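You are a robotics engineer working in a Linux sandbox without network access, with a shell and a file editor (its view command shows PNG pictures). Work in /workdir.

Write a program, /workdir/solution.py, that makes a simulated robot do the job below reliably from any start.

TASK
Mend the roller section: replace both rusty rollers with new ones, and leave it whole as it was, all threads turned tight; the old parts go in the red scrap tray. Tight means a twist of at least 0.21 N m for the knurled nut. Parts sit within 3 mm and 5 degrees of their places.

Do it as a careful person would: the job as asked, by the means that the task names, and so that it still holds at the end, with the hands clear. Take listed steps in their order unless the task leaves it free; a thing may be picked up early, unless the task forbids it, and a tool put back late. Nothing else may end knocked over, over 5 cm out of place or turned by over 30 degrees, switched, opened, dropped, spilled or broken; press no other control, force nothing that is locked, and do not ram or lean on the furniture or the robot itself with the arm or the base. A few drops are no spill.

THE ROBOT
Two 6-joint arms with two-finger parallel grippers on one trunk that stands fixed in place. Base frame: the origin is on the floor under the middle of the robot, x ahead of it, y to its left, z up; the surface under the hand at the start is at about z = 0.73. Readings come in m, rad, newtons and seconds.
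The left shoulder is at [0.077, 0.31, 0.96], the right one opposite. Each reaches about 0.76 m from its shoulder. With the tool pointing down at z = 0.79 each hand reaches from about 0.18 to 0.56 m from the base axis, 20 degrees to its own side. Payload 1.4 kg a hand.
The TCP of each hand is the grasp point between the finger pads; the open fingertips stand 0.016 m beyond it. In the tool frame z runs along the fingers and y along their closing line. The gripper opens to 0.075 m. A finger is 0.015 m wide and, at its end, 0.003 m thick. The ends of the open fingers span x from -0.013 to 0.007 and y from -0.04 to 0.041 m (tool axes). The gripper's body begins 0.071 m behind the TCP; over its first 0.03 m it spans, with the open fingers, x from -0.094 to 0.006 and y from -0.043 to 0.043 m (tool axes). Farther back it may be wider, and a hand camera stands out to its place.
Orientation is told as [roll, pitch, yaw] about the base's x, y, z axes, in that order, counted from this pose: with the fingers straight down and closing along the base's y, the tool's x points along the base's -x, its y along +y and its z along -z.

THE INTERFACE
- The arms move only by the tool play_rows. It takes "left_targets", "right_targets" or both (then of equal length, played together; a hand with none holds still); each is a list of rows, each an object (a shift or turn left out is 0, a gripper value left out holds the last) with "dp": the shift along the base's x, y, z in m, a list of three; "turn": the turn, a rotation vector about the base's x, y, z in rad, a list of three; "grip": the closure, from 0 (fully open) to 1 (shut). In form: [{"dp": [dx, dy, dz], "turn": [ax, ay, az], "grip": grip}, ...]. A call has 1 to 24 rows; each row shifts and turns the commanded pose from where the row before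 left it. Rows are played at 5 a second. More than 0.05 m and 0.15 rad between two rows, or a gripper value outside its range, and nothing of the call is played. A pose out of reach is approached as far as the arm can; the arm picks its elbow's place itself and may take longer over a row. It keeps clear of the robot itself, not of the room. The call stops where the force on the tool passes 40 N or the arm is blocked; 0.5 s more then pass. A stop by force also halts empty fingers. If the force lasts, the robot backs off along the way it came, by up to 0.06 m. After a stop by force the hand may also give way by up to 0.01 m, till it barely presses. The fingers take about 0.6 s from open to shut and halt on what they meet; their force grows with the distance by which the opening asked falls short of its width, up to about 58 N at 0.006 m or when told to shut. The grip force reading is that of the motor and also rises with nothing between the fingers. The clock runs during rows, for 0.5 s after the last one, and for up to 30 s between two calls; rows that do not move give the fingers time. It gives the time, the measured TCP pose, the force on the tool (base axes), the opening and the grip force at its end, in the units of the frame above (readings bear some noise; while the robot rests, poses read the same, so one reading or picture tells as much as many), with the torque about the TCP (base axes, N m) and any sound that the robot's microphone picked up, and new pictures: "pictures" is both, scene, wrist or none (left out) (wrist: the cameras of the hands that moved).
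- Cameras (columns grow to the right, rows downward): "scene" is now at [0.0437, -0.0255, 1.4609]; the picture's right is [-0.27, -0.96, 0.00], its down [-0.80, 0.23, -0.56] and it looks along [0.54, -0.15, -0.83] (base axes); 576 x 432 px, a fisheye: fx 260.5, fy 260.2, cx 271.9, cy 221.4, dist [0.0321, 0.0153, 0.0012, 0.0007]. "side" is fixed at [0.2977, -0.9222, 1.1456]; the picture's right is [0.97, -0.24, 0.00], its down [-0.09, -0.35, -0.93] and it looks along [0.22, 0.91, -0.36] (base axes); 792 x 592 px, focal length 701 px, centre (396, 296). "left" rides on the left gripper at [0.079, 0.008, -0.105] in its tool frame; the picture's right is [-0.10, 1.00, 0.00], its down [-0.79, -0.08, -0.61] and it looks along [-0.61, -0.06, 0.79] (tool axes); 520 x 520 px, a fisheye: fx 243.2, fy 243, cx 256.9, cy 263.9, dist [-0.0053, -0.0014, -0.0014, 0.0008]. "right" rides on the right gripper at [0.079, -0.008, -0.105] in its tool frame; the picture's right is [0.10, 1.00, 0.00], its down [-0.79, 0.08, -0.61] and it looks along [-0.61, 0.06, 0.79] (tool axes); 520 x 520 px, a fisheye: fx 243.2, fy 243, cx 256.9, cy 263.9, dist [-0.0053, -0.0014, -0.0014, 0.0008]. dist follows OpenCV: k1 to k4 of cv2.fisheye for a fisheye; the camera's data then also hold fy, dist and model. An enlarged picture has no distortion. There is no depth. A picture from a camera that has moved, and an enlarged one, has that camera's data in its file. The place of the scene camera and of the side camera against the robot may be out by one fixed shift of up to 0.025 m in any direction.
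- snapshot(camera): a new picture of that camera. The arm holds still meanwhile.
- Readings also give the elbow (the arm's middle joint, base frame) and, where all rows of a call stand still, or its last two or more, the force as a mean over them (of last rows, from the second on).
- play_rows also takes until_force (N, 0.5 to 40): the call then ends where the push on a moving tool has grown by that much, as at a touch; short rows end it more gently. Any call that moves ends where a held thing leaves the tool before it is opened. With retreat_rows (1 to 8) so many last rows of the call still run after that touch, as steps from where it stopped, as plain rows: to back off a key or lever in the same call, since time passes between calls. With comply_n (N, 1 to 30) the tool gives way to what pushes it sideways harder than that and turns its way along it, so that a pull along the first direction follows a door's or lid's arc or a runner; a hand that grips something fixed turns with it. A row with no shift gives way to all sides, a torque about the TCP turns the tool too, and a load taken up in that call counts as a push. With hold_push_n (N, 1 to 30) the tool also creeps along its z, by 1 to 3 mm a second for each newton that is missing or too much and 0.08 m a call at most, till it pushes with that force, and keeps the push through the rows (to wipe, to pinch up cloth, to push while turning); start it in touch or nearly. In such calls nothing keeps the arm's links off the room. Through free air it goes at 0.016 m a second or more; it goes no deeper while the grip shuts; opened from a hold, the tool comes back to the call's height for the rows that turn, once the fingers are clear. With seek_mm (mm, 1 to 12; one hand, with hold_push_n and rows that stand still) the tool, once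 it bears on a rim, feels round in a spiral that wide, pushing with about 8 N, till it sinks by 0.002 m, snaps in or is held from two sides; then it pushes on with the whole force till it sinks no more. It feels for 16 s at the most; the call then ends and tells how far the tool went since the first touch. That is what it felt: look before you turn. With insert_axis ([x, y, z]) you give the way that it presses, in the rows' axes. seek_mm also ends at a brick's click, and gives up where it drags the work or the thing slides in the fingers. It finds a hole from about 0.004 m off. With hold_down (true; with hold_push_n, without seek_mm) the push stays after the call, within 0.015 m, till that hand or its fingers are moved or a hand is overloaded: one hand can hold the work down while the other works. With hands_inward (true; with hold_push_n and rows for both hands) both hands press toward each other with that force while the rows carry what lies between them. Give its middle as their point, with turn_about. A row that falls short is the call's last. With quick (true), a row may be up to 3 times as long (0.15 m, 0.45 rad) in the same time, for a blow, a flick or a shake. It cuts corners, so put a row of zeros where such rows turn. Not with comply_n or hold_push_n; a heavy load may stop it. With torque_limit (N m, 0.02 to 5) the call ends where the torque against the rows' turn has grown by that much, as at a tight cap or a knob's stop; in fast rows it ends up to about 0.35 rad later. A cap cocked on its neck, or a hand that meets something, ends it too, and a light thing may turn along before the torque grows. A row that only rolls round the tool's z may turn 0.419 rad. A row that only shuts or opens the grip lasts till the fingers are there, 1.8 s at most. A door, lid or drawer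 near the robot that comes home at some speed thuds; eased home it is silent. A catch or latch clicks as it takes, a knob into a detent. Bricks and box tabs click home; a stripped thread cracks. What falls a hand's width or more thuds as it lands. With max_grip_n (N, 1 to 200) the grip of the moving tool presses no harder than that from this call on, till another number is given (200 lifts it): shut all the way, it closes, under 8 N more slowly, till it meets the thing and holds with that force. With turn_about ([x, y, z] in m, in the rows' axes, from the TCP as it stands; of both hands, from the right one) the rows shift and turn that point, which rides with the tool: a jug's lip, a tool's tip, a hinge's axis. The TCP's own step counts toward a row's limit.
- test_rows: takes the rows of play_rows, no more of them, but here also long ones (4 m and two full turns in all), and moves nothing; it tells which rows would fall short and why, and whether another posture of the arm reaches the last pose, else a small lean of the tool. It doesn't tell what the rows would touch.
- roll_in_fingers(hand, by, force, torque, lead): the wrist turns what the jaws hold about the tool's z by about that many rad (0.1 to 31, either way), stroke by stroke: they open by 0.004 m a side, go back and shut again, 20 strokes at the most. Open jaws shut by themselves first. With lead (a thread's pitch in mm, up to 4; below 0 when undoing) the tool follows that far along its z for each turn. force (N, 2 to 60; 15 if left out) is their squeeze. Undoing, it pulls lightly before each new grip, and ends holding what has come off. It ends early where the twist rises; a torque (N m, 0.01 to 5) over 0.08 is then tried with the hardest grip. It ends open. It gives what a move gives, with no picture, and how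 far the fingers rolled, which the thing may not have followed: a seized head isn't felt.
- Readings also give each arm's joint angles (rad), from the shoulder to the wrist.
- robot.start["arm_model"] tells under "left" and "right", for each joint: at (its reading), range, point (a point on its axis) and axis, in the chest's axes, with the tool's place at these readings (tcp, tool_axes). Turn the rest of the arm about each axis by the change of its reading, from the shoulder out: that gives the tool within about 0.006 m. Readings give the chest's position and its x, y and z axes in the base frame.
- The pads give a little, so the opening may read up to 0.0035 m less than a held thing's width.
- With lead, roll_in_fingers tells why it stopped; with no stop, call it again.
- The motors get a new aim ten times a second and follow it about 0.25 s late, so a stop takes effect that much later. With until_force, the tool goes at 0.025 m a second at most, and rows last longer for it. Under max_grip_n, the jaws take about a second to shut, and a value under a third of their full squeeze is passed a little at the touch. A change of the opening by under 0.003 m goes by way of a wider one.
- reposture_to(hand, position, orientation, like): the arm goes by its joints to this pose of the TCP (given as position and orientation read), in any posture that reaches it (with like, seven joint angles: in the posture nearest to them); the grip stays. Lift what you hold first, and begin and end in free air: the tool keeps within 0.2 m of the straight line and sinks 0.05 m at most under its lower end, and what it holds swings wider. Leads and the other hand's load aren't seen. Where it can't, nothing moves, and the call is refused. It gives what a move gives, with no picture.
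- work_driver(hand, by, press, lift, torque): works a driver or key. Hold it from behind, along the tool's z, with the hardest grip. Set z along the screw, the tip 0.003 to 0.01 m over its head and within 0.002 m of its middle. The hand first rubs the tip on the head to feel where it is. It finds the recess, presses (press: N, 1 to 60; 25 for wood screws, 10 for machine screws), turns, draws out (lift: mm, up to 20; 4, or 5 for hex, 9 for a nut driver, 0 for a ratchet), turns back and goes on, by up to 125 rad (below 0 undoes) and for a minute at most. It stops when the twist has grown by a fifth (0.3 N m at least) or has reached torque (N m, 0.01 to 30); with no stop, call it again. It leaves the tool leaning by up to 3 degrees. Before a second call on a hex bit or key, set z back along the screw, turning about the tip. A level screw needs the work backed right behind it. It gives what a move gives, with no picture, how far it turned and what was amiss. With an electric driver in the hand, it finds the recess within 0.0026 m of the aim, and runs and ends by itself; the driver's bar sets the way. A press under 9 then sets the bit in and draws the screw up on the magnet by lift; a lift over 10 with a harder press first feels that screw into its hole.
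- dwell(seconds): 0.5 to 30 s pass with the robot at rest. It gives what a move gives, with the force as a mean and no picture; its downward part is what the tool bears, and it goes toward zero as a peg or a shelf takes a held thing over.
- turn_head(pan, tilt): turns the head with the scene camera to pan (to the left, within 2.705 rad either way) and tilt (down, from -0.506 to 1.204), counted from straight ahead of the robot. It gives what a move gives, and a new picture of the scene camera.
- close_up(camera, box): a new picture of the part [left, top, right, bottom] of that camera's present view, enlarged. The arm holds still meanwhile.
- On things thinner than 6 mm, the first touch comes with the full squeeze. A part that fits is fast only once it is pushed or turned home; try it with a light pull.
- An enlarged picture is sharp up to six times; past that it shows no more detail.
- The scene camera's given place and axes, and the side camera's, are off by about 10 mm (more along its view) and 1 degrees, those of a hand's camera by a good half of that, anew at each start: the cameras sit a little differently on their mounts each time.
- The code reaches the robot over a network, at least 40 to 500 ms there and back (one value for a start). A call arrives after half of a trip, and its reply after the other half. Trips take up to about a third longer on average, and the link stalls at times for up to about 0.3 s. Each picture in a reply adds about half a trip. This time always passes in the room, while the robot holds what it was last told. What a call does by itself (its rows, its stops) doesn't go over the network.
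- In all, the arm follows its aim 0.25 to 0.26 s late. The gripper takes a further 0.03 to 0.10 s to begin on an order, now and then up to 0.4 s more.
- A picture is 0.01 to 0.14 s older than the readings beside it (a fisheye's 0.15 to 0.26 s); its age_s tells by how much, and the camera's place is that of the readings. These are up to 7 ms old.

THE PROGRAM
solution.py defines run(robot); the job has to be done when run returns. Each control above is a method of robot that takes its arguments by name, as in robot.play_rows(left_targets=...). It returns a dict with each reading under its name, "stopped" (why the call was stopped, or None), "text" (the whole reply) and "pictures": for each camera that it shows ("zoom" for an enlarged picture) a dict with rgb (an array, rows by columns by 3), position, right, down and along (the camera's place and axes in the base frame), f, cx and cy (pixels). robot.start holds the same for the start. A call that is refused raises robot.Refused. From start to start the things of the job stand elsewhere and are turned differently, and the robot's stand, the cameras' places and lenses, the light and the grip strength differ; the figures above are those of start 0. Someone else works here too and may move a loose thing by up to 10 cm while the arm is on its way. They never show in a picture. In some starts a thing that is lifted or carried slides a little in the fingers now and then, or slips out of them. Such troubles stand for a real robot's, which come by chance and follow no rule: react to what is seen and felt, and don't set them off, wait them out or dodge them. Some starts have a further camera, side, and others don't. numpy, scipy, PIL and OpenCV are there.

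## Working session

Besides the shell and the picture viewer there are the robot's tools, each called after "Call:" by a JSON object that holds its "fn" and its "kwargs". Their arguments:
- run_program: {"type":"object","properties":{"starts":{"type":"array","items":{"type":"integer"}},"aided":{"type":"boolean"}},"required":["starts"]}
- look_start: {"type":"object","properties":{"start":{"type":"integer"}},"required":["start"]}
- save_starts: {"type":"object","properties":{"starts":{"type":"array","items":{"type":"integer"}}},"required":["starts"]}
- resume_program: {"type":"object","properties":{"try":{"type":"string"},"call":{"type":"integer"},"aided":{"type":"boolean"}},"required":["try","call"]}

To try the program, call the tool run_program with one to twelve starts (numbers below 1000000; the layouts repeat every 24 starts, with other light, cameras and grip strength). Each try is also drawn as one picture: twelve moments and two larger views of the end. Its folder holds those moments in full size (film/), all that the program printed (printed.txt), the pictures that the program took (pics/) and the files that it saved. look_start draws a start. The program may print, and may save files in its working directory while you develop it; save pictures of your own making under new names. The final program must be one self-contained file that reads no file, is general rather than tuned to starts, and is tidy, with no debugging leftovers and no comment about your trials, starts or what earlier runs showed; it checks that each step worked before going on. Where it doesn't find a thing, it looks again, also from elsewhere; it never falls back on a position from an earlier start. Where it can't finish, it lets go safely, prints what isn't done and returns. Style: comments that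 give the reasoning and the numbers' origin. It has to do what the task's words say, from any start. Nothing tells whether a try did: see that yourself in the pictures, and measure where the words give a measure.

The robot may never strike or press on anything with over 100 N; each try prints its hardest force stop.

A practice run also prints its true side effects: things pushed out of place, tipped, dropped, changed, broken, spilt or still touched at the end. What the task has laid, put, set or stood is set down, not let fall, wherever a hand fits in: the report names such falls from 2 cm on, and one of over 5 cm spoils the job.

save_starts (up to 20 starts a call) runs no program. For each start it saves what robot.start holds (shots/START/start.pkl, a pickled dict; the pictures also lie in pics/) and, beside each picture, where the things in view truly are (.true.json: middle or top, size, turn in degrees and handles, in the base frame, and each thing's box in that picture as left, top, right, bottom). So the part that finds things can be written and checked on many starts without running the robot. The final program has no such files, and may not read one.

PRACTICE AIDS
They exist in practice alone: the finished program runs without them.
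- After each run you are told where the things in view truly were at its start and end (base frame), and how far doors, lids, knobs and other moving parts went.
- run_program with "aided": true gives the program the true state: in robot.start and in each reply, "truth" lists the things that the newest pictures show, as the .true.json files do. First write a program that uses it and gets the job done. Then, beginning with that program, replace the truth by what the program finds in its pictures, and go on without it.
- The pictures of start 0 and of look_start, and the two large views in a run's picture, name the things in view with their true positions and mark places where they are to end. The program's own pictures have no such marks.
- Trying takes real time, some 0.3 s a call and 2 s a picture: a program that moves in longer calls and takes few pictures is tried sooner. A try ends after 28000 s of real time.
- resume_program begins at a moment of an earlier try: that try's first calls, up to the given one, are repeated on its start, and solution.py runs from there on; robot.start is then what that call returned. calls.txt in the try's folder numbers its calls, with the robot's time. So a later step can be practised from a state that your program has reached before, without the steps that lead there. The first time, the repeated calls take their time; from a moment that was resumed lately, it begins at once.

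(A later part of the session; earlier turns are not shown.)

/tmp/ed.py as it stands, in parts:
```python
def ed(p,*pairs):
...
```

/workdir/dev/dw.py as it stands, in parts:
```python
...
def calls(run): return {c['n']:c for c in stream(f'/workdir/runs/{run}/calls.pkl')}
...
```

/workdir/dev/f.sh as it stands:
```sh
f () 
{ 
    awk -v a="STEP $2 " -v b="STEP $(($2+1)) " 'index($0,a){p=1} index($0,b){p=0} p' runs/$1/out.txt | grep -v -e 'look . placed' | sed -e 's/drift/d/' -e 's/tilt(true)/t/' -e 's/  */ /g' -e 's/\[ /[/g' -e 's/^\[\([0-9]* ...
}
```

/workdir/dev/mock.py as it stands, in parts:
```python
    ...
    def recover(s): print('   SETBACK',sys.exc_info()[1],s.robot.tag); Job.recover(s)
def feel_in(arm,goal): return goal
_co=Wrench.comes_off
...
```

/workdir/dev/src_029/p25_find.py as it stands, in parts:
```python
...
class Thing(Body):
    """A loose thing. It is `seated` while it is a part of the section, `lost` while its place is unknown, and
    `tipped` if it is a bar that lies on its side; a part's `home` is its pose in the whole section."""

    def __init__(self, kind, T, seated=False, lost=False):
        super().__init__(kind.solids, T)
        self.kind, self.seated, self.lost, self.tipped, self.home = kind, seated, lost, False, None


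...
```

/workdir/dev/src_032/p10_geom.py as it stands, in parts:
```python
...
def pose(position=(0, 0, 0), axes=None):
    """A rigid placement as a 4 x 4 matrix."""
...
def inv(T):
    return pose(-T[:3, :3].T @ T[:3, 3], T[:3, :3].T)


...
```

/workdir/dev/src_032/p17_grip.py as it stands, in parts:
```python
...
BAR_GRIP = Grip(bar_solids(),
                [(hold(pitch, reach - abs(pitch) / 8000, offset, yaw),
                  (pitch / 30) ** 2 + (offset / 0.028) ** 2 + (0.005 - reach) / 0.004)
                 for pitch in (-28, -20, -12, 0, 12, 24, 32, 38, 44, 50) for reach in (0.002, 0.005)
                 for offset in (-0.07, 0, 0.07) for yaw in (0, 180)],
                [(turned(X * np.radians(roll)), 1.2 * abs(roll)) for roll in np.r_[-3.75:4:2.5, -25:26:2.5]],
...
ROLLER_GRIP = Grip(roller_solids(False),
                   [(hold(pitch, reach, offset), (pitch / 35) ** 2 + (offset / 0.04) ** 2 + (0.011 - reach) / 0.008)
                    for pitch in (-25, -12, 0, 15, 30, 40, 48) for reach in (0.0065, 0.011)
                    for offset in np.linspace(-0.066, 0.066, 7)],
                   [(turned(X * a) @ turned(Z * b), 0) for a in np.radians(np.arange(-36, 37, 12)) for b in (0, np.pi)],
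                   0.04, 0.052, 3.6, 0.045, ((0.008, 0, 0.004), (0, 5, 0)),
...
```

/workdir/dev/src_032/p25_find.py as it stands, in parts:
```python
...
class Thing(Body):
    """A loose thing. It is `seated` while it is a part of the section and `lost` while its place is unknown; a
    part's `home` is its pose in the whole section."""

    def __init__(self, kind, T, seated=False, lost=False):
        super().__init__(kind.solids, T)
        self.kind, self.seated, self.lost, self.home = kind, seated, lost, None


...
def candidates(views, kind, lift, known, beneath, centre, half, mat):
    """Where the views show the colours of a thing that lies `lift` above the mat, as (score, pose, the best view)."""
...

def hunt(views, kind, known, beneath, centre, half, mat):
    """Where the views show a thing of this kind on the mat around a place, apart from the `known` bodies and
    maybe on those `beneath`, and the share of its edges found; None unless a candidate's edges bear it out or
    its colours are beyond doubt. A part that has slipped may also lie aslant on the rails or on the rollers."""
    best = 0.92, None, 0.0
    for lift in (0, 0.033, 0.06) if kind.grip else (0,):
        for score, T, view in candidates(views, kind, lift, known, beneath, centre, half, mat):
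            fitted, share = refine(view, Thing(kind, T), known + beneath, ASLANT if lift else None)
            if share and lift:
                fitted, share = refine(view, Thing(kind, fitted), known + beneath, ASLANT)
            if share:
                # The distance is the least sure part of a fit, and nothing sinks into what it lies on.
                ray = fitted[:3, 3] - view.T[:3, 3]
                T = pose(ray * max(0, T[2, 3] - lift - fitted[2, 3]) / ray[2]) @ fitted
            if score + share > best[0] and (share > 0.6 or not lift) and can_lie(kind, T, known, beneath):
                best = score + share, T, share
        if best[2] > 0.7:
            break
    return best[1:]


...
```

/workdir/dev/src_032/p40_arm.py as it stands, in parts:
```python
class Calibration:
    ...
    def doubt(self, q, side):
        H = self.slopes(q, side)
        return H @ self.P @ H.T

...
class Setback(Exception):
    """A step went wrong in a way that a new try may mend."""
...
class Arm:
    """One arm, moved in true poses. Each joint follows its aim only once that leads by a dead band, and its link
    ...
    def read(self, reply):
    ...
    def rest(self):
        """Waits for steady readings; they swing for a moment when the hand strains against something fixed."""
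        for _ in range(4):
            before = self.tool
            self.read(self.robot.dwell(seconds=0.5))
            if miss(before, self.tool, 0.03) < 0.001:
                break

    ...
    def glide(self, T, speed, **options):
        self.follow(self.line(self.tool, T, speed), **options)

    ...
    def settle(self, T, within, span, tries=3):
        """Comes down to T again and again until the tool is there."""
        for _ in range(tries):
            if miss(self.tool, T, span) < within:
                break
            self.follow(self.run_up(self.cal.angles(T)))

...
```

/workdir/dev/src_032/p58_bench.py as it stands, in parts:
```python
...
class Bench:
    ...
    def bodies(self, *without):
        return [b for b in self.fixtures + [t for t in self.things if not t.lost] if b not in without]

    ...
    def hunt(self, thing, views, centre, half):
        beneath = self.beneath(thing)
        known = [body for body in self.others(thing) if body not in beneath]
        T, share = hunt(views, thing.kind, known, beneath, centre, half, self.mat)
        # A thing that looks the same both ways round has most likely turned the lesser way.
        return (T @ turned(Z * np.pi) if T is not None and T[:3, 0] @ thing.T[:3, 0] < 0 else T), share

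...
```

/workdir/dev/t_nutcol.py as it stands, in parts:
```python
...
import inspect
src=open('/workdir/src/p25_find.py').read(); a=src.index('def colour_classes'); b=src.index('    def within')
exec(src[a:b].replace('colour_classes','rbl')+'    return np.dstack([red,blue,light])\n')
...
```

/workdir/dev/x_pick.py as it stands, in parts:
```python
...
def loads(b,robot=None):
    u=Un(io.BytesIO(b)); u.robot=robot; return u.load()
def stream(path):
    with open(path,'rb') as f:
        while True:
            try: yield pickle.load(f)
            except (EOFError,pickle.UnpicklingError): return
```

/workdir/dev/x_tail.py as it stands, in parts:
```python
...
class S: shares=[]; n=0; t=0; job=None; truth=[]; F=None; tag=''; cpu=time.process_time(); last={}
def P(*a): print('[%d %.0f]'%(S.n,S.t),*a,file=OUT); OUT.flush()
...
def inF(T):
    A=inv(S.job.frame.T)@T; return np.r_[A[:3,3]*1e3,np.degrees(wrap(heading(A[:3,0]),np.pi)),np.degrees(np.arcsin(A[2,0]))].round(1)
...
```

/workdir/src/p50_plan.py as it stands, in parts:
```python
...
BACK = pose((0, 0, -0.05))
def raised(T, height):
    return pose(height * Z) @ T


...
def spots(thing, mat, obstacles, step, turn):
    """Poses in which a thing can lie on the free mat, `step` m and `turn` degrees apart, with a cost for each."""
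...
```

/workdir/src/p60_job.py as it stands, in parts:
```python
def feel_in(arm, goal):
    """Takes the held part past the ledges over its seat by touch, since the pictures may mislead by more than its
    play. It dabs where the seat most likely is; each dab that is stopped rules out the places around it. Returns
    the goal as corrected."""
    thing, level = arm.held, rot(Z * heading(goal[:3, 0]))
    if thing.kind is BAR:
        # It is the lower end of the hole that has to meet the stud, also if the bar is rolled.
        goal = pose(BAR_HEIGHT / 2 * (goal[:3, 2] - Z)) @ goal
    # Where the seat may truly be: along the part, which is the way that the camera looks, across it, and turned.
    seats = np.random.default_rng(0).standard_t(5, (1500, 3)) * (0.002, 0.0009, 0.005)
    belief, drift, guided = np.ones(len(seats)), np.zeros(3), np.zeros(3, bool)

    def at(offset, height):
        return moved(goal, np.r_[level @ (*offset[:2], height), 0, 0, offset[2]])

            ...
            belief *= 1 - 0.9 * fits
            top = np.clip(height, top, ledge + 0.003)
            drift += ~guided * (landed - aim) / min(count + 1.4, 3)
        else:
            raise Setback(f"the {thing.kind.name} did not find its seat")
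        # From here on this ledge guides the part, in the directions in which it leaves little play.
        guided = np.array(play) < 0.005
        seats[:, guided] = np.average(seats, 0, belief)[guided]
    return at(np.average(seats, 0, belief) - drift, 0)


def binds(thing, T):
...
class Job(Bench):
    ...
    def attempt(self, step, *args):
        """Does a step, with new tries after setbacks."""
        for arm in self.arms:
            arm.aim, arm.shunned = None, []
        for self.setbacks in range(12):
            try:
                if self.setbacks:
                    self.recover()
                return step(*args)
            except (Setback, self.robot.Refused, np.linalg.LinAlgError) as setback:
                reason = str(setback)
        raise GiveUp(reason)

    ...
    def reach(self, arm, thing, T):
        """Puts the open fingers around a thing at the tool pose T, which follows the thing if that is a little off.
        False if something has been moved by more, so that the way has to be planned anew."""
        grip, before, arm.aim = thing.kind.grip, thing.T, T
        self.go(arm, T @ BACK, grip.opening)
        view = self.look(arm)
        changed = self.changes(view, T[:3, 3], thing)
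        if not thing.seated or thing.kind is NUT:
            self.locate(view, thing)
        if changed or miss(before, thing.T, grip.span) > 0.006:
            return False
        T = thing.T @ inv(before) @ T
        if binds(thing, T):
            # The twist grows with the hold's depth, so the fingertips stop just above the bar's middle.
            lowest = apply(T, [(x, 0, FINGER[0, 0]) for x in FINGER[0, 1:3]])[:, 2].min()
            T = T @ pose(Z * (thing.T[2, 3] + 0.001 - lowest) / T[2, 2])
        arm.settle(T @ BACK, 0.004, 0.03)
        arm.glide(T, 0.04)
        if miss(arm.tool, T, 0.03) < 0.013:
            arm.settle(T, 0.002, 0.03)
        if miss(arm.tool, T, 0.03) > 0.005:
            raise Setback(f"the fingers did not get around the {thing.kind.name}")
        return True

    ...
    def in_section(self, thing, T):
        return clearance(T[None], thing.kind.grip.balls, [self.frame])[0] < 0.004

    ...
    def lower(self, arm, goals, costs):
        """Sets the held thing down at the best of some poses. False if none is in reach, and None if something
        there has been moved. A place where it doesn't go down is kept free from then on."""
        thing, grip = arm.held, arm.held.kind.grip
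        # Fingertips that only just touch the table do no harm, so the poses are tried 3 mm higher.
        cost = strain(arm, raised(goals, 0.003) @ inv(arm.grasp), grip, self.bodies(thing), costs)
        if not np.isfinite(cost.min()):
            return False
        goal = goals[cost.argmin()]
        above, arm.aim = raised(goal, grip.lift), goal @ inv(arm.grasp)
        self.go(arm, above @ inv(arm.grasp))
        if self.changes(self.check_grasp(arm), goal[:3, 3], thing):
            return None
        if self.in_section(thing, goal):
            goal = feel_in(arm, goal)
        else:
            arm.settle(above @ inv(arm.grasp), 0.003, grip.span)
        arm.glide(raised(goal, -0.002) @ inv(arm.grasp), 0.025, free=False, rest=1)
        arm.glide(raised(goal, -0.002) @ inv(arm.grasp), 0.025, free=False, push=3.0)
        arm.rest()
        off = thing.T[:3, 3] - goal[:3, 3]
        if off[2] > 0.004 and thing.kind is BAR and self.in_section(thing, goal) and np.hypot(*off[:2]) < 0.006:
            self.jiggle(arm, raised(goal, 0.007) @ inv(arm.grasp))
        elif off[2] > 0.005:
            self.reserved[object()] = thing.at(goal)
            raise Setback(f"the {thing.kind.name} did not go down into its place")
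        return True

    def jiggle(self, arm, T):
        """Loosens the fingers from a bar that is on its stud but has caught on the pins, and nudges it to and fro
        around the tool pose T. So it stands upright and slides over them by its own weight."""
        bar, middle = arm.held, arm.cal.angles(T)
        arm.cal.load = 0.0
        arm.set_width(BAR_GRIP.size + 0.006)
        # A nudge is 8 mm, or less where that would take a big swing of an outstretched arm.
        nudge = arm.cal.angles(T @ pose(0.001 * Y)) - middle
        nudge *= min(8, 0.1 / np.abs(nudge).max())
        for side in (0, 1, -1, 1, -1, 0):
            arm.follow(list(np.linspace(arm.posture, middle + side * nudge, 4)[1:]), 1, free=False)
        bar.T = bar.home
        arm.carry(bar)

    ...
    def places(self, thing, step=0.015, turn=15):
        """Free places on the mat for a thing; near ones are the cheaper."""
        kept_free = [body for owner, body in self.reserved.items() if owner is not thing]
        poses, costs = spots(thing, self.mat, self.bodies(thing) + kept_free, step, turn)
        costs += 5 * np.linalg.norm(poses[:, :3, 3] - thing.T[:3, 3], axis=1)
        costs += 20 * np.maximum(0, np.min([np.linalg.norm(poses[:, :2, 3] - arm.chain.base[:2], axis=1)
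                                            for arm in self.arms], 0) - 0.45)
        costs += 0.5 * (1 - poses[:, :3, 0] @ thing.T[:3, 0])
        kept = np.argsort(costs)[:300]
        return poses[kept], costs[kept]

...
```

```bash
cd /workdir; . dev/f.sh; W=170 f 032_start261 11; cat dev/t_calls.py
```

```text
171 STEP 11 scrap rusty roller cpu 75
175 locate scrap tray 93 [-30.1 -335.6 0.1 0.1 -0.1] moved [0.9 -0.3 0.1 -0. 0. 0.1] 
175 plan rusty roller[r off-53 p48 t12]
179 reach True [0.7 0.1 0.6 -0. -0.1 0.1]
181 ! stopped in row 12 (right hand): the arm was blocked; the commanded pose is now the measured one [('stopped in row 12 (right hand)', 'the arm was blocked; the comman
181 SETBACK stopped in row 12 (right hand): the arm was blocked; the commanded pose is now the measure
191 grasp rusty roller w 39.4 [-34.7 -372. 53.7 0.4 -1.5] slid [-3.8 0.2 0. -8. -0.6 8.9] err [1. -0.4 2.7] yaw -1.6 t 35.0
195 lower True [-30.3 -376.1 25.4 -0. -0.2] F [-7.7, -3.4, 2.4]
198 locate rusty roller 91 [-33.5 -388.8 25.4 -0.4 -0.2] moved [6.8 -11.3 0.1 0. -0. -0.4] err [-4.2 0.4 1.4] yaw -0.4 t 8.0
exec(open('/workdir/dev/dw.py').read())
b,k=sys.argv[1].split('_'); run=f'{b}_start{k}'; C=calls(run); h=sys.argv[4]; h={'r':'right','l':'left'}[h]
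for n in range(int(sys.argv[2]),int(sys.argv[3])+1):
    c=C[n]; r=c['r']; rows=c['args'].get(h+'_targets',[])
    if h+'_position' not in r: print(n,c['name']); continue
    tr=[(t['name'][:9],(np.array(t['centre'])*1e3).round().tolist(),t.get('tilt')) for t in r.get('truth',[]) if 'centre' in t and np.linalg.norm(np.array(t['centre'])-r[h+'_position'])<0.06 and 'bar' not in t['name']] if c['pics'] else ''
    print(n,c['name'][:5],len(rows),'t%.1f'%r['time'],'sum',(np.sum([x['dp'] for x in rows],0)*1e3).round(0) if rows else '','g',rows[-1].get('grip') and round(rows[-1]['grip'],2) if rows else '','P',(np.array(r[h+'_position'])*1e3).round(1),'w%.1f'%(r[h+'_grip_width']*1e3),'G',r[h+'_gripper_force'],'F',r[h+'_contact_force'],(r.get('stopped') or '')[:40],r.get('sound',''),tr)
```

```bash
cd /workdir; cat src/p30_kin.py; cat src/p10_geom.py
```

```text
class Chain:
    """The joints of one arm, from robot.start["arm_model"]: one about the vertical, three that pitch in the
    arm's plane, and two that cross in the wrist."""

    def __init__(self, model, chest):
        self.used = [i for i, (low, high) in enumerate(model["range"]) if high > low]
        self.at, self.range, points, axes = (np.array(model[k], float)[self.used]
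                                             for k in ("at", "range", "point", "axis"))
        self.points, self.axes = apply(chest, points), unit(axes) @ chest[:3, :3].T
        self.cross = np.array([np.cross(np.eye(3), a) for a in self.axes])
        self.tool = chest @ pose(model["tcp"], Rotation.from_matrix(np.transpose(model["tool_axes"])).as_matrix())
        self.upright, J, points = self.forward(np.zeros(6))
        self.upright_axes = J[3:].T
        wrist = points[4] + J[3:, 4] * ((points[5] - points[4]) @ J[3:, 4])
        self.wrist = apply(inv(self.upright), wrist)
        # In the arm's plane a point is a complex number, up + 1j * out, so that pitching multiplies it.
        self.base = points[0]
        self.links = np.diff([(p - self.base) @ (1j, 0, 1) for p in (self.base, *points[1:4], wrist)])
        self.straight = np.angle(self.links[1] / self.links[2])
        # The elbow's end is where it is nearly straight; the other joints stay a little inside their ranges.
        self.limits = self.range.T + np.array([[0.01], [-0.01]])
        self.limits[0, 2] = self.straight + 0.15

    def forward(self, q):
        """The tool's pose, its twist for each joint, and a point on each joint's axis."""
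        angle = (q - self.at)[:, None, None]
        turns = np.eye(3) + np.sin(angle) * self.cross + (1 - np.cos(angle)) * (self.cross @ self.cross)
        R, t = np.eye(3), np.zeros(3)
        points, axes = np.empty((6, 3)), np.empty((6, 3))
        for i in range(6):
            points[i], axes[i] = R @ self.points[i] + t, R @ self.axes[i]
            R = R @ turns[i]
            t = points[i] - R @ self.points[i]
        T = pose(t, R) @ self.tool
        return T, np.vstack([np.cross(axes, T[:3, 3] - points).T, axes.T]), points

    def backward(self, poses):
        """The angles, with the elbow up, for many poses; one that is too far gives a straight elbow."""
        wrist = poses[:, :3, :3] @ self.wrist + poses[:, :3, 3] - self.base
        swing = np.arctan2(wrist[:, 1], wrist[:, 0])
        R = rot(-swing[:, None] * Z) @ poses[:, :3, :3]
        pitch = np.arctan2(R[:, 0, 2], R[:, 2, 2]) % (2 * np.pi)
        q5 = np.arccos(np.clip(R[:, :, 2] @ self.upright[:3, 2], -1, 1))
        rest = rot(-q5[:, None] * self.upright_axes[4]) @ rot(-pitch[:, None] * Y) @ R @ self.upright[:3, :3].T
        start, upper, lower, last = self.links
        span = wrist[:, 2] + 1j * np.hypot(wrist[:, 0], wrist[:, 1]) - start - last * np.exp(1j * pitch)
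        cos = (np.abs(span) ** 2 - abs(upper) ** 2 - abs(lower) ** 2) / (2 * abs(upper) * abs(lower))
        q3 = self.straight + np.arccos(np.clip(cos, -1, 1))
        q2 = np.angle(span / (upper + lower * np.exp(1j * q3)))
        return np.column_stack([swing * self.upright_axes[0, 2], q2, q3, pitch - q2 - q3, q5,
                                rotvec(rest) @ self.upright_axes[5]])

    def room(self, q):
        """How far (rad) each joint is from its nearer end."""
        return np.minimum(q - self.limits[0], self.limits[1] - q)
import contextlib
import functools
import itertools

import cv2
import numpy as np
from scipy.spatial import ConvexHull
from scipy.spatial.transform import Rotation

X, Y, Z = np.eye(3)
DOWN = np.diag([-1.0, 1.0, -1.0])


def rot(vector):
    return Rotation.from_rotvec(vector).as_matrix()


def rotvec(matrix):
    return Rotation.from_matrix(matrix).as_rotvec()


def pose(position=(0, 0, 0), axes=None):
    """A rigid placement as a 4 x 4 matrix."""
    T = np.eye(4)
    T[:3, 3] = position
    if axes is not None:
        T[:3, :3] = axes
    return T


def turned(vector):
    return pose(axes=rot(vector))


def inv(T):
    return pose(-T[:3, :3].T @ T[:3, 3], T[:3, :3].T)


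def apply(T, points):
    return np.asarray(points) @ T[:3, :3].T + T[:3, 3]


def unit(v):
    return v / np.maximum(np.linalg.norm(v, axis=-1, keepdims=True), 1e-12)


def moved(T, twist, about=None):
    """T shifted by twist[:3] and turned by twist[3:] about a point (its own origin if none is given)."""
    about = T[:3, 3] if about is None else np.asarray(about)
    R = rot(twist[3:])
    return pose(about + twist[:3] + R @ (T[:3, 3] - about), R @ T[:3, :3])


def between(A, B):
    """The twist that takes A to B."""
    return np.r_[B[:3, 3] - A[:3, 3], rotvec(B[:3, :3] @ A[:3, :3].T)]


def wrap(angle, period=2 * np.pi):
    return (angle + period / 2) % period - period / 2


def heading(v):
    return np.arctan2(v[1], v[0])


def tool_axes(yaw, lean=0.0):
    """The tool pointing down, leant so that its tip is ahead of the wrist, then turned about the vertical."""
    return rot(Z * yaw) @ rot(-Y * lean) @ DOWN


class View:
    """A picture with its lens. T places the camera in the base frame."""

    def __init__(self, picture):
        self.rgb = np.asarray(picture["rgb"], np.float32)
        axes = np.column_stack([picture[k] for k in ("right", "down", "along")])
        self.T = pose(picture["position"], Rotation.from_matrix(axes).as_matrix())
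        self.f = np.array([picture["f"], picture.get("fy", picture["f"])], float)
        self.c = np.array([picture["cx"], picture["cy"]], float)
        self.dist = np.asarray(picture["dist"], float) if picture.get("model") == "fisheye" else None

    def bend(self, angle):
        a2 = angle * angle
        k = self.dist
        return angle * (1 + a2 * (k[0] + a2 * (k[1] + a2 * (k[2] + a2 * k[3]))))

    def project(self, points):
        p = (np.asarray(points) - self.T[:3, 3]) @ self.T[:3, :3]
        if self.dist is None:
            return p[..., :2] / np.maximum(p[..., 2:], 1e-6) * self.f + self.c
        r = np.maximum(np.hypot(p[..., 0], p[..., 1]), 1e-9)
        return p[..., :2] * (self.bend(np.arctan2(r, p[..., 2])) / r)[..., None] * self.f + self.c

    def rays(self, pixels):
        m = (np.asarray(pixels, float) - self.c) / self.f
        if self.dist is None:
            return unit(np.concatenate([m, np.ones_like(m[..., :1])], -1)) @ self.T[:3, :3].T
        r = np.maximum(np.linalg.norm(m, axis=-1, keepdims=True), 1e-9)
        angle = r.copy()
        for _ in range(6):
            angle *= r / self.bend(angle)
        return np.concatenate([m / r * np.sin(angle), np.cos(angle)], -1) @ self.T[:3, :3].T

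    def on_level(self, pixels, z):
        d = self.rays(pixels)
        return self.T[:3, 3] + d * ((z - self.T[2, 3]) / d[..., 2:])

    def shows(self, pixels, margin=3):
        h, w = self.rgb.shape[:2]
        u, v = pixels[..., 0], pixels[..., 1]
        inside = (u > margin) & (u < w - 1 - margin) & (v > margin) & (v < h - 1 - margin)
        if self.dist is not None:
            # The picture's round border lies about half its width from the centre.
            inside &= np.linalg.norm(pixels - self.c, axis=-1) < 0.505 * w - margin
        return inside

    def sample(self, pixels, image=None):
        """Colours at an n x m x 2 array of places."""
        return cv2.remap(self.rgb if image is None else image, pixels.astype(np.float32), None, cv2.INTER_LINEAR,
                         borderMode=cv2.BORDER_REPLICATE)


class Block:
    """A convex solid, given by its corners."""

    def __init__(self, corners, stuff, traced=True):
        self.corners = np.asarray(corners, float)
        self.stuff, self.traced = stuff, traced
        planes = ConvexHull(self.corners).equations
        self.planes = planes[np.unique(planes.round(5), axis=0, return_index=True)[1]]
        on = np.abs(self.corners @ self.planes[:, :3].T + self.planes[:, 3]) < 1e-6
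        self.edges = [(i, j, on[i] & on[j]) for i in range(len(on)) for j in range(i) if (on[i] & on[j]).sum() > 1]

    def hit(self, eye, rays):
        height = self.planes[:, :3] @ eye + self.planes[:, 3]
        slope = rays @ self.planes[:, :3].T
        t = -height / np.where(np.abs(slope) < 1e-12, 1e-12, slope)
        enter = np.where(slope < 0, t, -np.inf).max(1)
        leave = np.where(slope < 0, np.inf, t).min(1)
        return np.where((enter < leave) & (enter > 0), enter, np.inf)

    def distance(self, points):
        """Never more than the true distance, and below zero inside."""
        return (points @ self.planes[:, :3].T + self.planes[:, 3]).max(1)

    def outline(self, eye, pitch):
        """Pieces of the edges that face the eye, as (points, tangents), one point for each `pitch` radians."""
        facing = self.planes[:, :3] @ eye + self.planes[:, 3] > 0
        return [stretch(self.corners[i], self.corners[j], eye, pitch) for i, j, faces in self.edges
                if (faces & facing).any()]


class Drum:
    """A round solid from a to b."""

    def __init__(self, a, b, radius, stuff, traced=True):
        self.a, self.b, self.radius = np.asarray(a, float), np.asarray(b, float), radius
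        self.stuff, self.traced = stuff, traced
        self.length = np.linalg.norm(self.b - self.a)
        self.axis = (self.b - self.a) / self.length
        self.corners = np.array([end + side * radius * np.sqrt(1 - self.axis ** 2)
                                 for end in (self.a, self.b) for side in (-1, 1)])

    def distance(self, points):
        along = (points - self.a) @ self.axis
        across = np.linalg.norm(points - self.a - along[:, None] * self.axis, axis=1) - self.radius
        beyond = np.abs(along - self.length / 2) - self.length / 2
        return np.where((across > 0) & (beyond > 0), np.hypot(across, beyond), np.maximum(across, beyond))

    def hit(self, eye, rays):
        e = eye - self.a
        e_along, r_along = e @ self.axis, rays @ self.axis
        e_across, r_across = e - e_along * self.axis, rays - r_along[:, None] * self.axis
        a = np.maximum((r_across ** 2).sum(1), 1e-12)
        b = r_across @ e_across
        square = b * b - a * (e_across @ e_across - self.radius ** 2)
        root = np.sqrt(np.maximum(square, 0))
        r_along = np.where(np.abs(r_along) < 1e-12, 1e-12, r_along)
        t0, t1 = -e_along / r_along, (self.length - e_along) / r_along
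        enter = np.maximum((-b - root) / a, np.minimum(t0, t1))
        leave = np.minimum((-b + root) / a, np.maximum(t0, t1))
        return np.where((square > 0) & (enter < leave) & (enter > 0), enter, np.inf)

    def outline(self, eye, pitch):
        e = eye - self.a
        across = e - (e @ self.axis) * self.axis
        e1 = unit(across + 1e-9)
        e2 = np.cross(self.axis, e1)
        pieces = []
        for end in (self.a, self.b):
            count = int(np.clip(2 * np.pi * self.radius / np.linalg.norm(eye - end) / pitch, 12, 160))
            angle = (np.arange(count)[:, None] + 0.5) * 2 * np.pi / count
            pieces.append((end + self.radius * (np.cos(angle) * e1 + np.sin(angle) * e2),
                           np.cos(angle) * e2 - np.sin(angle) * e1))
        cos = self.radius / max(np.linalg.norm(across), 1e-9)
        if cos < 1 and self.length > 0.001:
            for side in (-1, 1):
                out = self.radius * (cos * e1 + side * np.sqrt(1 - cos * cos) * e2)
                pieces.append(stretch(self.a + out, self.b + out, eye, pitch))
        return pieces


def stretch(a, b, eye, pitch):
    angle = np.arccos(np.clip(unit(a - eye) @ unit(b - eye), -1, 1))
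    count = max(1, int(angle / pitch))
    share = (np.arange(count)[:, None] + 0.5) / count
    return a + share * (b - a), np.tile(unit(b - a), (count, 1))


def box(xs, ys, zs, stuff, traced=True):
    return Block([(x, y, z) for x in xs for y in ys for z in zs], stuff, traced)


class Body:
    """Solids that move as one; T places them in the base frame."""

    def __init__(self, solids, T):
        self.solids, self.T = solids, T
        corners = np.vstack([solid.corners for solid in solids])
        self.low, self.high = corners.min(0), corners.max(0)

    def at(self, T):
        return Body(self.solids, T)


def clearance(poses, balls, bodies, horizon=0.03):
    """For each pose, the least gap between the balls (x, y, z, radius) that it carries and the bodies."""
    points = (np.einsum("nij,bj->nbi", poses[:, :3, :3], balls[:, :3]) + poses[:, None, :3, 3]).reshape(-1, 3)
    radii = np.tile(balls[:, 3], len(poses))
    gaps = np.full(len(points), horizon)
    for body in bodies:
        local = apply(inv(body.T), points)
        near = np.flatnonzero(np.maximum(body.low - local, local - body.high).max(1) < radii + horizon)
        for solid in body.solids if len(near) else ():
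            gaps[near] = np.minimum(gaps[near], solid.distance(local[near]) - radii[near])
    return gaps.reshape(len(poses), len(balls)).min(1)
```

```bash
cd /workdir; python3 dev/t_calls.py 032_261 178 191 r | cut -c1-210; python3 - <<'E'
exec(open('/workdir/dev/dw.py').read())
C=calls('032_start261')
for n in range(178,188):
    r=C[n]['r']
    if 'right_joint angles' in r: print(n,r['right_joint angles'],r['right_elbow'])
print(C[181]['r']['text'][:900])
job=loads(list(stream('runs/032_start261/check.pkl'))[-1]['job']); print(job.arms[0].chain.limits, job.arms[0].chain.straight)
E
grep -c "was blocked" runs/03[012]_*/out.txt | grep -v ":0"
```

```text
178 snapshot
179 play_ 11 t569.0 sum [ 16.  39. -26.] g None P [503.8 193.8 787. ] w52.0 G 0.1 F [-5.4, -4.9, 1.1]   
180 play_ 3 t570.2 sum [ 7.  0. 19.] g 1.0 P [504.7 193.6 788.4] w39.4 G 57.1 F [-3.1, -3.6, -0.5]   
181 play_ 12 t573.7 sum [ 13.  15. 111.] g None P [496.2 184.4 816.6] w39.4 G 57.7 F [-0.3, 0.0, -2.7] stopped in row 12 (right hand): the arm   
182 dwell 0 t574.8 sum  g  P [494.  182.3 813.5] w39.4 G 57.1 F [1.0, 0.7, -2.4]   
183 dwell 0 t575.9 sum  g  P [493.9 182.2 813.1] w39.4 G 57.6 F [1.2, 0.8, -2.0]   
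184 dwell 0 t577.0 sum  g  P [493.7 181.9 812.9] w39.4 G 57.8 F [0.3, 0.5, -2.1]   
185 repos 0 t577.8 sum  g  P [492.6 181.5 812.9] w39.4 G 58.0 F [0.4, 1.1, -2.5]   
186 play_ 7 t579.8 sum [12. 13. 49.] g None P [501.5 190.4 828.8] w39.4 G 57.8 F [6.8, 6.5, -4.4]   
187 dwell 0 t580.9 sum  g  P [501.5 190.3 828.9] w39.4 G 57.0 F [6.7, 6.3, -4.8]   
188 play_ 3 t582.1 sum [ -4.  -4. -25.] g 1.0 P [501.9 188.9 827.8] w39.4 G 57.6 F [4.7, 4.5, -3.6]   
189 play_ 19 t586.5 sum [-34. -44.  20.] g None P [468.9 149.2 876.2] w39.4 G 57.9 F [0.4, 1.2, -1.6]   
190 play_ 22 t593.3 sum [ 260. -226.  -63.] g None P [718.2 -71.9 793.6] w39.4 G 57.9 F [-2.7, 0.1, -2.5]   
191 snapshot
179 [0.791, 1.23, 0.0, 0.88, 0.164, 1.436, 0.213] [0.2516, -0.111, 1.0494]
180 [0.789, 1.23, 0.0, 0.878, 0.164, 1.435, 0.215] [0.2516, -0.111, 1.0494]
181 [0.789, 1.168, 0.0, 0.846, 0.323, 1.433, 0.213] [0.2471, -0.1117, 1.0641]
182 [0.789, 1.169, 0.0, 0.848, 0.337, 1.433, 0.213] [0.2457, -0.114, 1.067]
183 [0.789, 1.169, 0.0, 0.848, 0.337, 1.433, 0.213] [0.2457, -0.114, 1.067]
184 [0.789, 1.169, 0.0, 0.848, 0.337, 1.433, 0.213] [0.2457, -0.114, 1.067]
185 [0.789, 1.169, 0.0, 0.848, 0.344, 1.433, 0.215] [0.2457, -0.114, 1.067]
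186 [0.789, 1.152, 0.0, 0.857, 0.281, 1.435, 0.215] [0.2435, -0.1175, 1.0665]
187 [0.789, 1.152, 0.0, 0.857, 0.281, 1.435, 0.215] [0.2435, -0.1175, 1.0665]
time: 573.7
left_position: [0.1459, 0.6289, 1.0025]
left_orientation: [0.012, -0.258, 1.271]
left_contact_force: [-0.4, -0.1, 0.3]
left_mean force: [1.29, 2.88, 1.09]
left_torque: [-0.01, 0.05, -0.01]
left_grip_width: 0.0355
left_gripper_force: 0.0
left_joint angles: [-1.309, 0.192, 0.0, 1.513, 1.178, 1.574, -0.037]
left_elbow: [0.0801, 0.3687, 1.2181]
right_position: [0.4962, 0.1844, 0.8166]
right_orientation: [0.344, -0.752, 0.497]
right_contact_force: [-0.3, 0.0, -2.7]
right_mean force: [0.19, 0.16, -5.75]
right_torque: [-0.08, 0.14, 0.03]
right_grip_width: 0.0394
right_gripper_force: 57.7
right_joint angles: [0.789, 1.168, 0.0, 0.846, 0.323, 1.433, 0.213]
right_elbow: [0.2471, -0.1117, 1.0641]
right joints allow a turn about the tool's z of: [1.745, -2.269]
chest position: [0.0002, -0.0, 0.9601]
chest axes: [[1.0, 0.0, -0.0001], [0.0, 1.0, 0.0], [0.0001, 0.0, 1.0]]
head pan, tilt: [0
[[-2.57 -1.53  0.39 -1.53  0.04 -2.05]
 [ 3.01  2.05  3.04  1.53  3.1   2.05]] 0.24060203266775923
runs/030_start172/out.txt:14
runs/030_start196/out.txt:14
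runs/030_start220/out.txt:16
runs/031_start220/out.txt:2
runs/032_start244/out.txt:2
runs/032_start261/out.txt:4
```

```bash
cd /workdir; cat src/p20_fit.py; cat dev/ed.py; cat src/*.py | awk '{ if (length($0)>120) c++ } END {print c " lines over 120"}'; python3 -c "import pyflakes" 2>&1; python3 -c "import pycodestyle" 2>&1
```

```text
# Typical colours of what the cameras see. Only their hue tells one edge from another, since light and exposure
# vary; "dark" things are told by brightness, and bare steel mirrors anything, so it only has to differ.
TABLE, YELLOW, RUST, BLUE, STEEL, DARK, RED, HOLE, HAND, MIRROR, SHEEN = range(11)
COLOURS = np.array([(105, 150, 135), (230, 215, 80), (150, 85, 60), (40, 80, 170), (150, 152, 152), (40, 42, 48),
                    (200, 45, 45), (60, 50, 20), (35, 35, 33), (115, 140, 130), (130, 145, 175)], float)


def edge_colour(a, b):
    """The direction in colour space of a step from stuff a to stuff b; zero where any step will do."""
    step = COLOURS[b] - COLOURS[a]
    dark = {a, b} & {DARK, HOLE, HAND}
    if dark and not {a, b} & {BLUE, RUST}:
        return unit(step)
    if {a, b} <= {TABLE, STEEL, MIRROR, SHEEN}:
        return np.zeros(3)
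    return unit(step - step.mean())


EDGE_COLOURS = np.array([[edge_colour(a, b) for b in range(len(COLOURS))] for a in range(len(COLOURS))])


def cast(eye, rays, bodies):
    """For each ray: the distance to the first solid, its stuff, and the index of its body (-1 for the table)."""
    depth = np.full(len(rays), np.inf)
    stuff = np.full(len(rays), TABLE)
    owner = np.full(len(rays), -1)
    for index, body in enumerate(bodies):
        local_eye, local_rays = apply(inv(body.T), eye), rays @ body.T[:3, :3]
        ends = (np.array([body.low - 1e-4, body.high + 1e-4])[:, None] - local_eye) / (local_rays + 1e-12)
        near = np.flatnonzero(ends.min(0).max(1) < ends.max(0).min(1))
        for solid in body.solids if len(near) else ():
            t = solid.hit(local_eye, local_rays[near])
            first = t < depth[near]
            depth[near[first]], stuff[near[first]], owner[near[first]] = t[first], solid.stuff, index
    # A glossy black top mirrors the room only when it is seen at a low angle.
    stuff[(stuff == SHEEN) & (rays[:, 2] < -0.42)] = DARK
    return depth, stuff, owner


class Outline:
    """Points on those edges of the `traced` bodies that a view should show, and how they move in the picture
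    when the bodies move by a twist about the point `about`."""

    def __init__(self, view, traced, others, about, spacing=3.5):
        eye = view.T[:3, 3]
        points, tangents = [], []
        for body in traced:
            local_eye = apply(inv(body.T), eye)
            for solid in body.solids:
                if solid.traced:
                    for p, t in solid.outline(local_eye, spacing / view.f[0]):
                        points.append(apply(body.T, p))
                        tangents.append(t @ body.T[:3, :3].T)
        points, tangents = np.vstack(points), np.vstack(tangents)
        keep = view.shows(view.project(points), 5) & ((points - eye) @ view.T[:3, 2] > 0.01)
        points, tangents = points[keep], tangents[keep]
        pixels = view.project(points)
        along = unit(view.project(points + 1e-5 * tangents) - pixels)
        normals = np.column_stack([-along[:, 1], along[:, 0]])
        n = len(points)
        rays = np.vstack([unit(points - eye), view.rays(pixels - 1.5 * normals), view.rays(pixels + 1.5 * normals)])
        depth, stuff, owner = cast(eye, rays, list(traced) + list(others))
        reach = np.linalg.norm(points - eye, axis=1)
        before, after = stuff[n:2 * n], stuff[2 * n:]
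        keep = depth[:n] > reach - 0.0006
        for side in (slice(n, 2 * n), slice(2 * n, None)):
            keep &= (owner[side] < len(traced)) | (depth[side] > reach - 0.002)
        # Within one stuff only a step in depth on bright steel gives an edge that can be counted on.
        gap = np.abs(np.minimum(depth[n:2 * n], 9) - np.minimum(depth[2 * n:], 9))
        keep &= (before != after) | ((before == STEEL) & (gap > 0.008))
        keep &= ~(np.isin(before, (DARK, HAND)) & np.isin(after, (DARK, HAND)))
        self.points, self.pixels, self.normals = points[keep], pixels[keep], normals[keep]
        self.stuffs = np.column_stack([before, after])[keep]
        self.colours = EDGE_COLOURS[before[keep], after[keep]]
        self.free = ~self.colours.any(1)
        steps = [np.broadcast_to(a, self.points.shape) for a in (X, Y, Z)]
        steps += [np.cross(a, self.points - about) for a in (X, Y, Z)]
        self.flow = np.stack([(view.project(self.points + 1e-5 * s) - self.pixels) / 1e-5 for s in steps], -1)
        self.slopes = np.einsum("ni,nik->nk", self.normals, self.flow)
        # Edges of a known colour are the surer ones. And since the sides of a long thing fit even if it has slid
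        # along itself, the few edges that run across it count up to as much as all the rest.
        across = (self.slopes[:, :3] @ traced[0].T[:3, 0]) ** 2
        across = np.minimum(across * len(across) / (across.sum() + 1e-9), 8)
        self.counts = np.where(self.free, 0.4, 1) * (1 + across)

    def __len__(self):
        return len(self.points)

    def strength(self, gradient):
        """How much a colour gradient (n x m x 3) looks like the edge expected at each point."""
        size = np.linalg.norm(gradient, axis=-1)
        agree = np.einsum("nmc,nc->nm", gradient, self.colours)
        return np.where(self.free[:, None], 0.5 * size, np.maximum(agree, 0)), size


def search(view, outline, root, rng):
    """The best of many twists drawn from a prior (`root` is a square root of its covariance). The picture is
    blurred at first and sharpened as the draws close in on the best ones."""
    pick = np.linspace(0, len(outline) - 1, min(len(outline), 260)).astype(int)
    pixels, normals, flow = outline.pixels[pick], outline.normals[pick], outline.flow[pick] @ root
    colours, free = outline.colours[pick], outline.free[pick]
    spread = np.sqrt((flow ** 2).sum((1, 2)).mean())
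    draws = rng.normal(size=(1500, root.shape[1]))
    draws[0] = 0
    blur = np.clip(spread / 4, 1.0, 6.0)
    width = 1.0
    for _ in range(5):
        image = cv2.GaussianBlur(view.rgb, (0, 0), blur)
        places = pixels[:, None] + np.einsum("nik,hk->nhi", flow, draws)
        offset = (blur + 0.5) * normals[:, None]
        step = view.sample(places + offset, image) - view.sample(places - offset, image)
        value = np.where(free[:, None], 0.3 * np.linalg.norm(step, axis=-1), np.einsum("nhc,nc->nh", step, colours))
        score = np.average(np.tanh(value / 35), 0, outline.counts[pick]) - 0.004 * (draws ** 2).sum(1)
        best = draws[np.argsort(-score)[:20]]
        width *= 0.5
        draws = np.vstack([best, best[rng.integers(0, 20, 500)] + width * rng.normal(size=(500, root.shape[1]))])
        blur = max(1.0, 0.65 * blur)
    return root @ best[0]


def match(view, outline, reach):
    """Offsets along the normals to the nearest good edges, their weights (zero where there is none), and how much
    brighter their near sides are than their far sides."""
    offsets = np.arange(-reach - 1.5, reach + 1.6, 0.5)
    along = np.column_stack([outline.normals[:, 1], -outline.normals[:, 0]])
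    line = outline.pixels[:, None] + offsets[None, :, None] * outline.normals[:, None]
    profile = sum(view.sample(line + side * along[:, None]) for side in (-1, 0, 1)) / 3
    strength, size = outline.strength((profile[:, 4:] - profile[:, :-4]) / 2)
    offsets = offsets[2:-2]
    peak = (size[:, 1:-1] >= size[:, :-2]) & (size[:, 1:-1] > size[:, 2:])
    merit = peak * np.tanh(strength[:, 1:-1] / 12) * np.exp(-0.5 * (offsets[1:-1] / (0.7 * reach)) ** 2)
    k = merit.argmax(1) + 1
    rows = np.arange(len(k))
    low, mid, high = size[rows, k - 1], size[rows, k], size[rows, k + 1]
    found = offsets[k] + 0.25 * (low - high) / np.minimum(low - 2 * mid + high, -1e-6)
    weight = np.tanh(strength[rows, k] / 12) * (merit.max(1) > 0.12)
    sides = np.array([profile[rows, k + 2 + np.clip(side, -k - 2, len(offsets) + 1 - k)] for side in (-5, 5)])
    light = np.log(sides @ (0.3, 0.6, 0.1) + 10) + 0.5 * np.clip((np.median(sides, -1) - 215) / 30, 0, 1)
    return np.where(weight > 0, found, 0), weight, light[0] - light[1]


def fit(view, traced, others, about, root, twist=None):
    """Moves the `traced` bodies as one until their edges lie on those of the picture, from a first twist or else
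    from a search. Returns the motion, the share of the expected edges that were found there, and the information
    that the picture gave on the twist. The bodies themselves are left as they were."""

    def outline_at(twist):
        motion = moved(np.eye(4), twist, about)
        return Outline(view, [b.at(motion @ b.T) for b in traced], others, about + twist[:3])

    lost = np.eye(4), 0.0, np.zeros((6, 6))
    if twist is None:
        outline = outline_at(np.zeros(6))
        if len(outline) < 12:
            return lost
        twist = search(view, outline, root, np.random.default_rng(0))
    state = np.r_[np.linalg.lstsq(root, twist, rcond=None)[0], 0]
    for reach in (5, 3, 2.5, 2):
        outline = outline_at(twist)
        if len(outline) < 12:
            return lost
        found, weight, glare = match(view, outline, reach)
        # Bright areas bleed into dark ones, by 0.1 to 0.4 pixels for each unit of glare. Left out, that would make
        # a bright thing seem nearer than it is, so it is fitted as well.
        found -= (0.25 + 0.15 * state[-1]) * glare
        slopes, A = (np.column_stack([part, 0.15 * glare]) for part in (outline.slopes, outline.slopes @ root))
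        step = np.zeros(len(state))
        for scale in (reach / 2, reach / 3, reach / 4, reach / 5):
            # Neighbouring points err alike, so each counts as if it were good to 1.5 pixels only.
            w = weight / (1 + ((found - A @ step) / scale) ** 2) ** 2 / 1.5 ** 2
            step = np.linalg.solve((A.T * w) @ A + np.eye(len(state)), (A.T * w) @ found - state)
        state = state + step
        twist = root @ state[:-1]
    share = np.average((weight > 0.25) & (np.abs(found - A @ step) < 1.0), weights=outline.counts)
    both = (slopes.T * w) @ slopes
    return moved(np.eye(4), twist, about), share, both[:6, :6] - np.outer(both[6, :6], both[6, :6]) / (both[6, 6] + 1)


def spread(shift, turn, T=np.eye(4)):
    """The root of a prior with these standard deviations along and about the axes of T (m, degrees)."""
    sizes = np.r_[np.broadcast_to(shift, 3), np.radians(np.broadcast_to(turn, 3))]
    return np.kron(np.eye(2), T[:3, :3]) * sizes
def ed(p,*pairs):
    p='/workdir/'+p; s=open(p).read()
    for a,b in zip(pairs[::2],pairs[1::2]):
        if isinstance(a,tuple):
            i=s.index(a[0]); j=s.index(a[1],i) if a[1] else len(s); s=s[:i]+b+s[j:]
        else:
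            assert s.count(a)==1,(p,s.count(a),a[:60]); s=s.replace(a,b)
    open(p,'w').write(s)
7 lines over 120
Traceback (most recent call last):
  File "<string>", line 1, in <module>
    import pyflakes
ModuleNotFoundError: No module named 'pyflakes'
Traceback (most recent call last):
  File "<string>", line 1, in <module>
    import pycodestyle
ModuleNotFoundError: No module named 'pycodestyle'
```

```bash
cd /workdir; python3 - <<'E'
exec(open('/workdir/dev/ed.py').read())
ed('src/p25_find.py',
'''    """A loose thing. It is `seated` while it is a part of the section and `lost` while its place is unknown; a
    part's `home` is its pose in the whole section."""
''','''    """A loose thing. It is `seated` while it is a part of the section, `lost` while its place is unknown, and
    `handled` once fingers have been around it; a part's `home` is its pose in the whole section."""
''',
'''        self.kind, self.seated, self.lost, self.home = kind, seated, lost, None
''','''        self.kind, self.seated, self.lost, self.handled, self.home = kind, seated, lost, False, None
''',
('def hunt(views, kind,','        for score, T, view in candidates('),
'''def hunt(views, thing, known, beneath, centre, half, mat):
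    """Where the views show such a thing on the mat around a place, apart from the `known` bodies and maybe on
    those `beneath`, and the share of its edges found; None unless a candidate's edges bear it out or its colours
    are beyond doubt. A part that may have slipped from a hand can also lie aslant on the rails or the rollers."""
    kind, best = thing.kind, (0.92, None, 0.0)
    for lift in (0, 0.033, 0.06) if thing.handled else (0,):
''')
ed('src/p58_bench.py','T, share = hunt(views, thing.kind, known,','T, share = hunt(views, thing, known,')
ed('src/p60_job.py',
'''play. It dabs where the seat most likely is; each dab that is stopped rules out the places around it. Returns
    the goal as corrected."""''','''play. It dabs where the seat most likely is; each dab that is stopped rules out the places around it. Returns
    where the seat then most likely is, and where to aim for it, given how the arm drifts."""''',
'''    return at(np.average(seats, 0, belief) - drift, 0)

''','''    seat = np.average(seats, 0, belief)
    return at(seat, 0), at(seat - drift, 0)


def centre_axle(arm, seat):
    """Draws a roller along its axle to the middle of its play, which is nearly as wide as the 3 mm allowed."""
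    T, axis = arm.tool, seat[:3, 0]
    for _ in range(4):
        off = (arm.held.T[:3, 3] - seat[:3, 3]) @ axis
        if abs(off) < 0.001:
            break
        T = pose(-off * axis) @ T
        arm.glide(T, 0.01, free=False)

''',
'''        arm.settle(T @ BACK, 0.004, 0.03)
        arm.glide(T, 0.04)
''','''        arm.settle(T @ BACK, 0.004, 0.03)
        thing.handled = True
        arm.glide(T, 0.04)
''',
('''        if self.in_section(thing, goal):
            goal = feel_in''','''    def jiggle('''),
'''        seat = None
        if self.in_section(thing, goal):
            seat, goal = feel_in(arm, goal)
        else:
            arm.settle(above @ inv(arm.grasp), 0.003, grip.span)
        arm.glide(raised(goal, -0.002) @ inv(arm.grasp), 0.025, free=False, rest=1)
        arm.glide(raised(goal, -0.002) @ inv(arm.grasp), 0.025, free=False, push=3.0)
        arm.rest()
        off = thing.T[:3, 3] - goal[:3, 3]
        if seat is not None and grip is BAR_GRIP and off[2] > 0.004 and np.hypot(*off[:2]) < 0.006:
            self.jiggle(arm, raised(goal, 0.007) @ inv(arm.grasp))
        elif off[2] > 0.005:
            self.reserved[object()] = thing.at(goal)
            raise Setback(f"the {thing.kind.name} did not go down into its place")
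        elif seat is not None and grip is ROLLER_GRIP:
            centre_axle(arm, seat)
        return True

''',
'''        poses, costs = spots(thing, self.mat, self.bodies(thing) + kept_free, step, turn)
''','''        poses, costs = spots(thing, self.mat, self.bodies(thing) + kept_free, step, turn)
        if not len(poses):
            raise Setback(f"there is no room on the mat for the {thing.kind.name}")
''',
'''        """Does a step, with new tries after setbacks."""''','''        """Does a step, with new tries after setbacks. A fit or a plan that has no solution counts as one."""''',
'except (Setback, self.robot.Refused, np.linalg.LinAlgError) as setback:','except (Setback, self.robot.Refused, ValueError) as setback:')
E
cat >> dev/x_tail.py <<'E'
_ca=centre_axle
def centre_axle(arm,seat):
    g=Arm.glide; o=['%.1f'%(1e3*(arm.held.T[:3,3]-seat[:3,3])@S.job.frame.T[:3,0])]
    def spy(a,*x,**k): g(a,*x,**k); o.append('%.1f'%(1e3*(arm.held.T[:3,3]-seat[:3,3])@S.job.frame.T[:3,0]))
    Arm.glide=spy
    try: _ca(arm,seat)
    finally: Arm.glide=g; P(' CENTRE seat',inF(seat)[:2],*o)
E
sed -i 's/^def feel_in(arm,goal): return goal/def feel_in(arm,goal): return goal,goal/' dev/mock.py
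cat src/*.py | awk '{ if (length($0)>120) print }'; grep -n "hunt(" dev/t_hunt2.py
```

```text
        solids.append(box((-0.06, 0.008), (side * width / 2, side * (width / 2 + 0.025)), (-0.064, -0.0502), HAND, False))
                   [(x, 0, 0, 0.02) for x in np.linspace(-0.066, 0.066, 9)] + [(x, 0, 0, 0.006) for x in (-0.094, 0.094)],
            hidden = (depth < np.linalg.norm(self.points - eye, axis=-1)) | (np.isin(shown, (stuff, MIRROR)) & (depth < 9))
        if any(np.linalg.norm(body.T[:2, 3] - T[:2, 3]) < 0.02 for body in known if getattr(body, "kind", None) is kind):
        free = cv2.morphologyEx((seen >= 0).astype(np.uint8), cv2.MORPH_CLOSE, np.ones((4, 4))) * self.holds(self.points)
    speed = np.sqrt(np.min(np.r_[0, steps, 0] ** 2 + 0.024 * np.abs(gone[:, None] - np.r_[0, gone, steps.sum() / 4]), 1))
        cost = np.min([strain(arm, tools, grip, obstacles, np.tile(grip.costs, len(grip.alike)), 25) for arm in arms], 0)
6:    t=time.time(); T,sh=job.hunt(th,[v],th.T[:3,3],0.35); t=time.time()-t; Ts,shs=job.seated_sighting(v,th)
```

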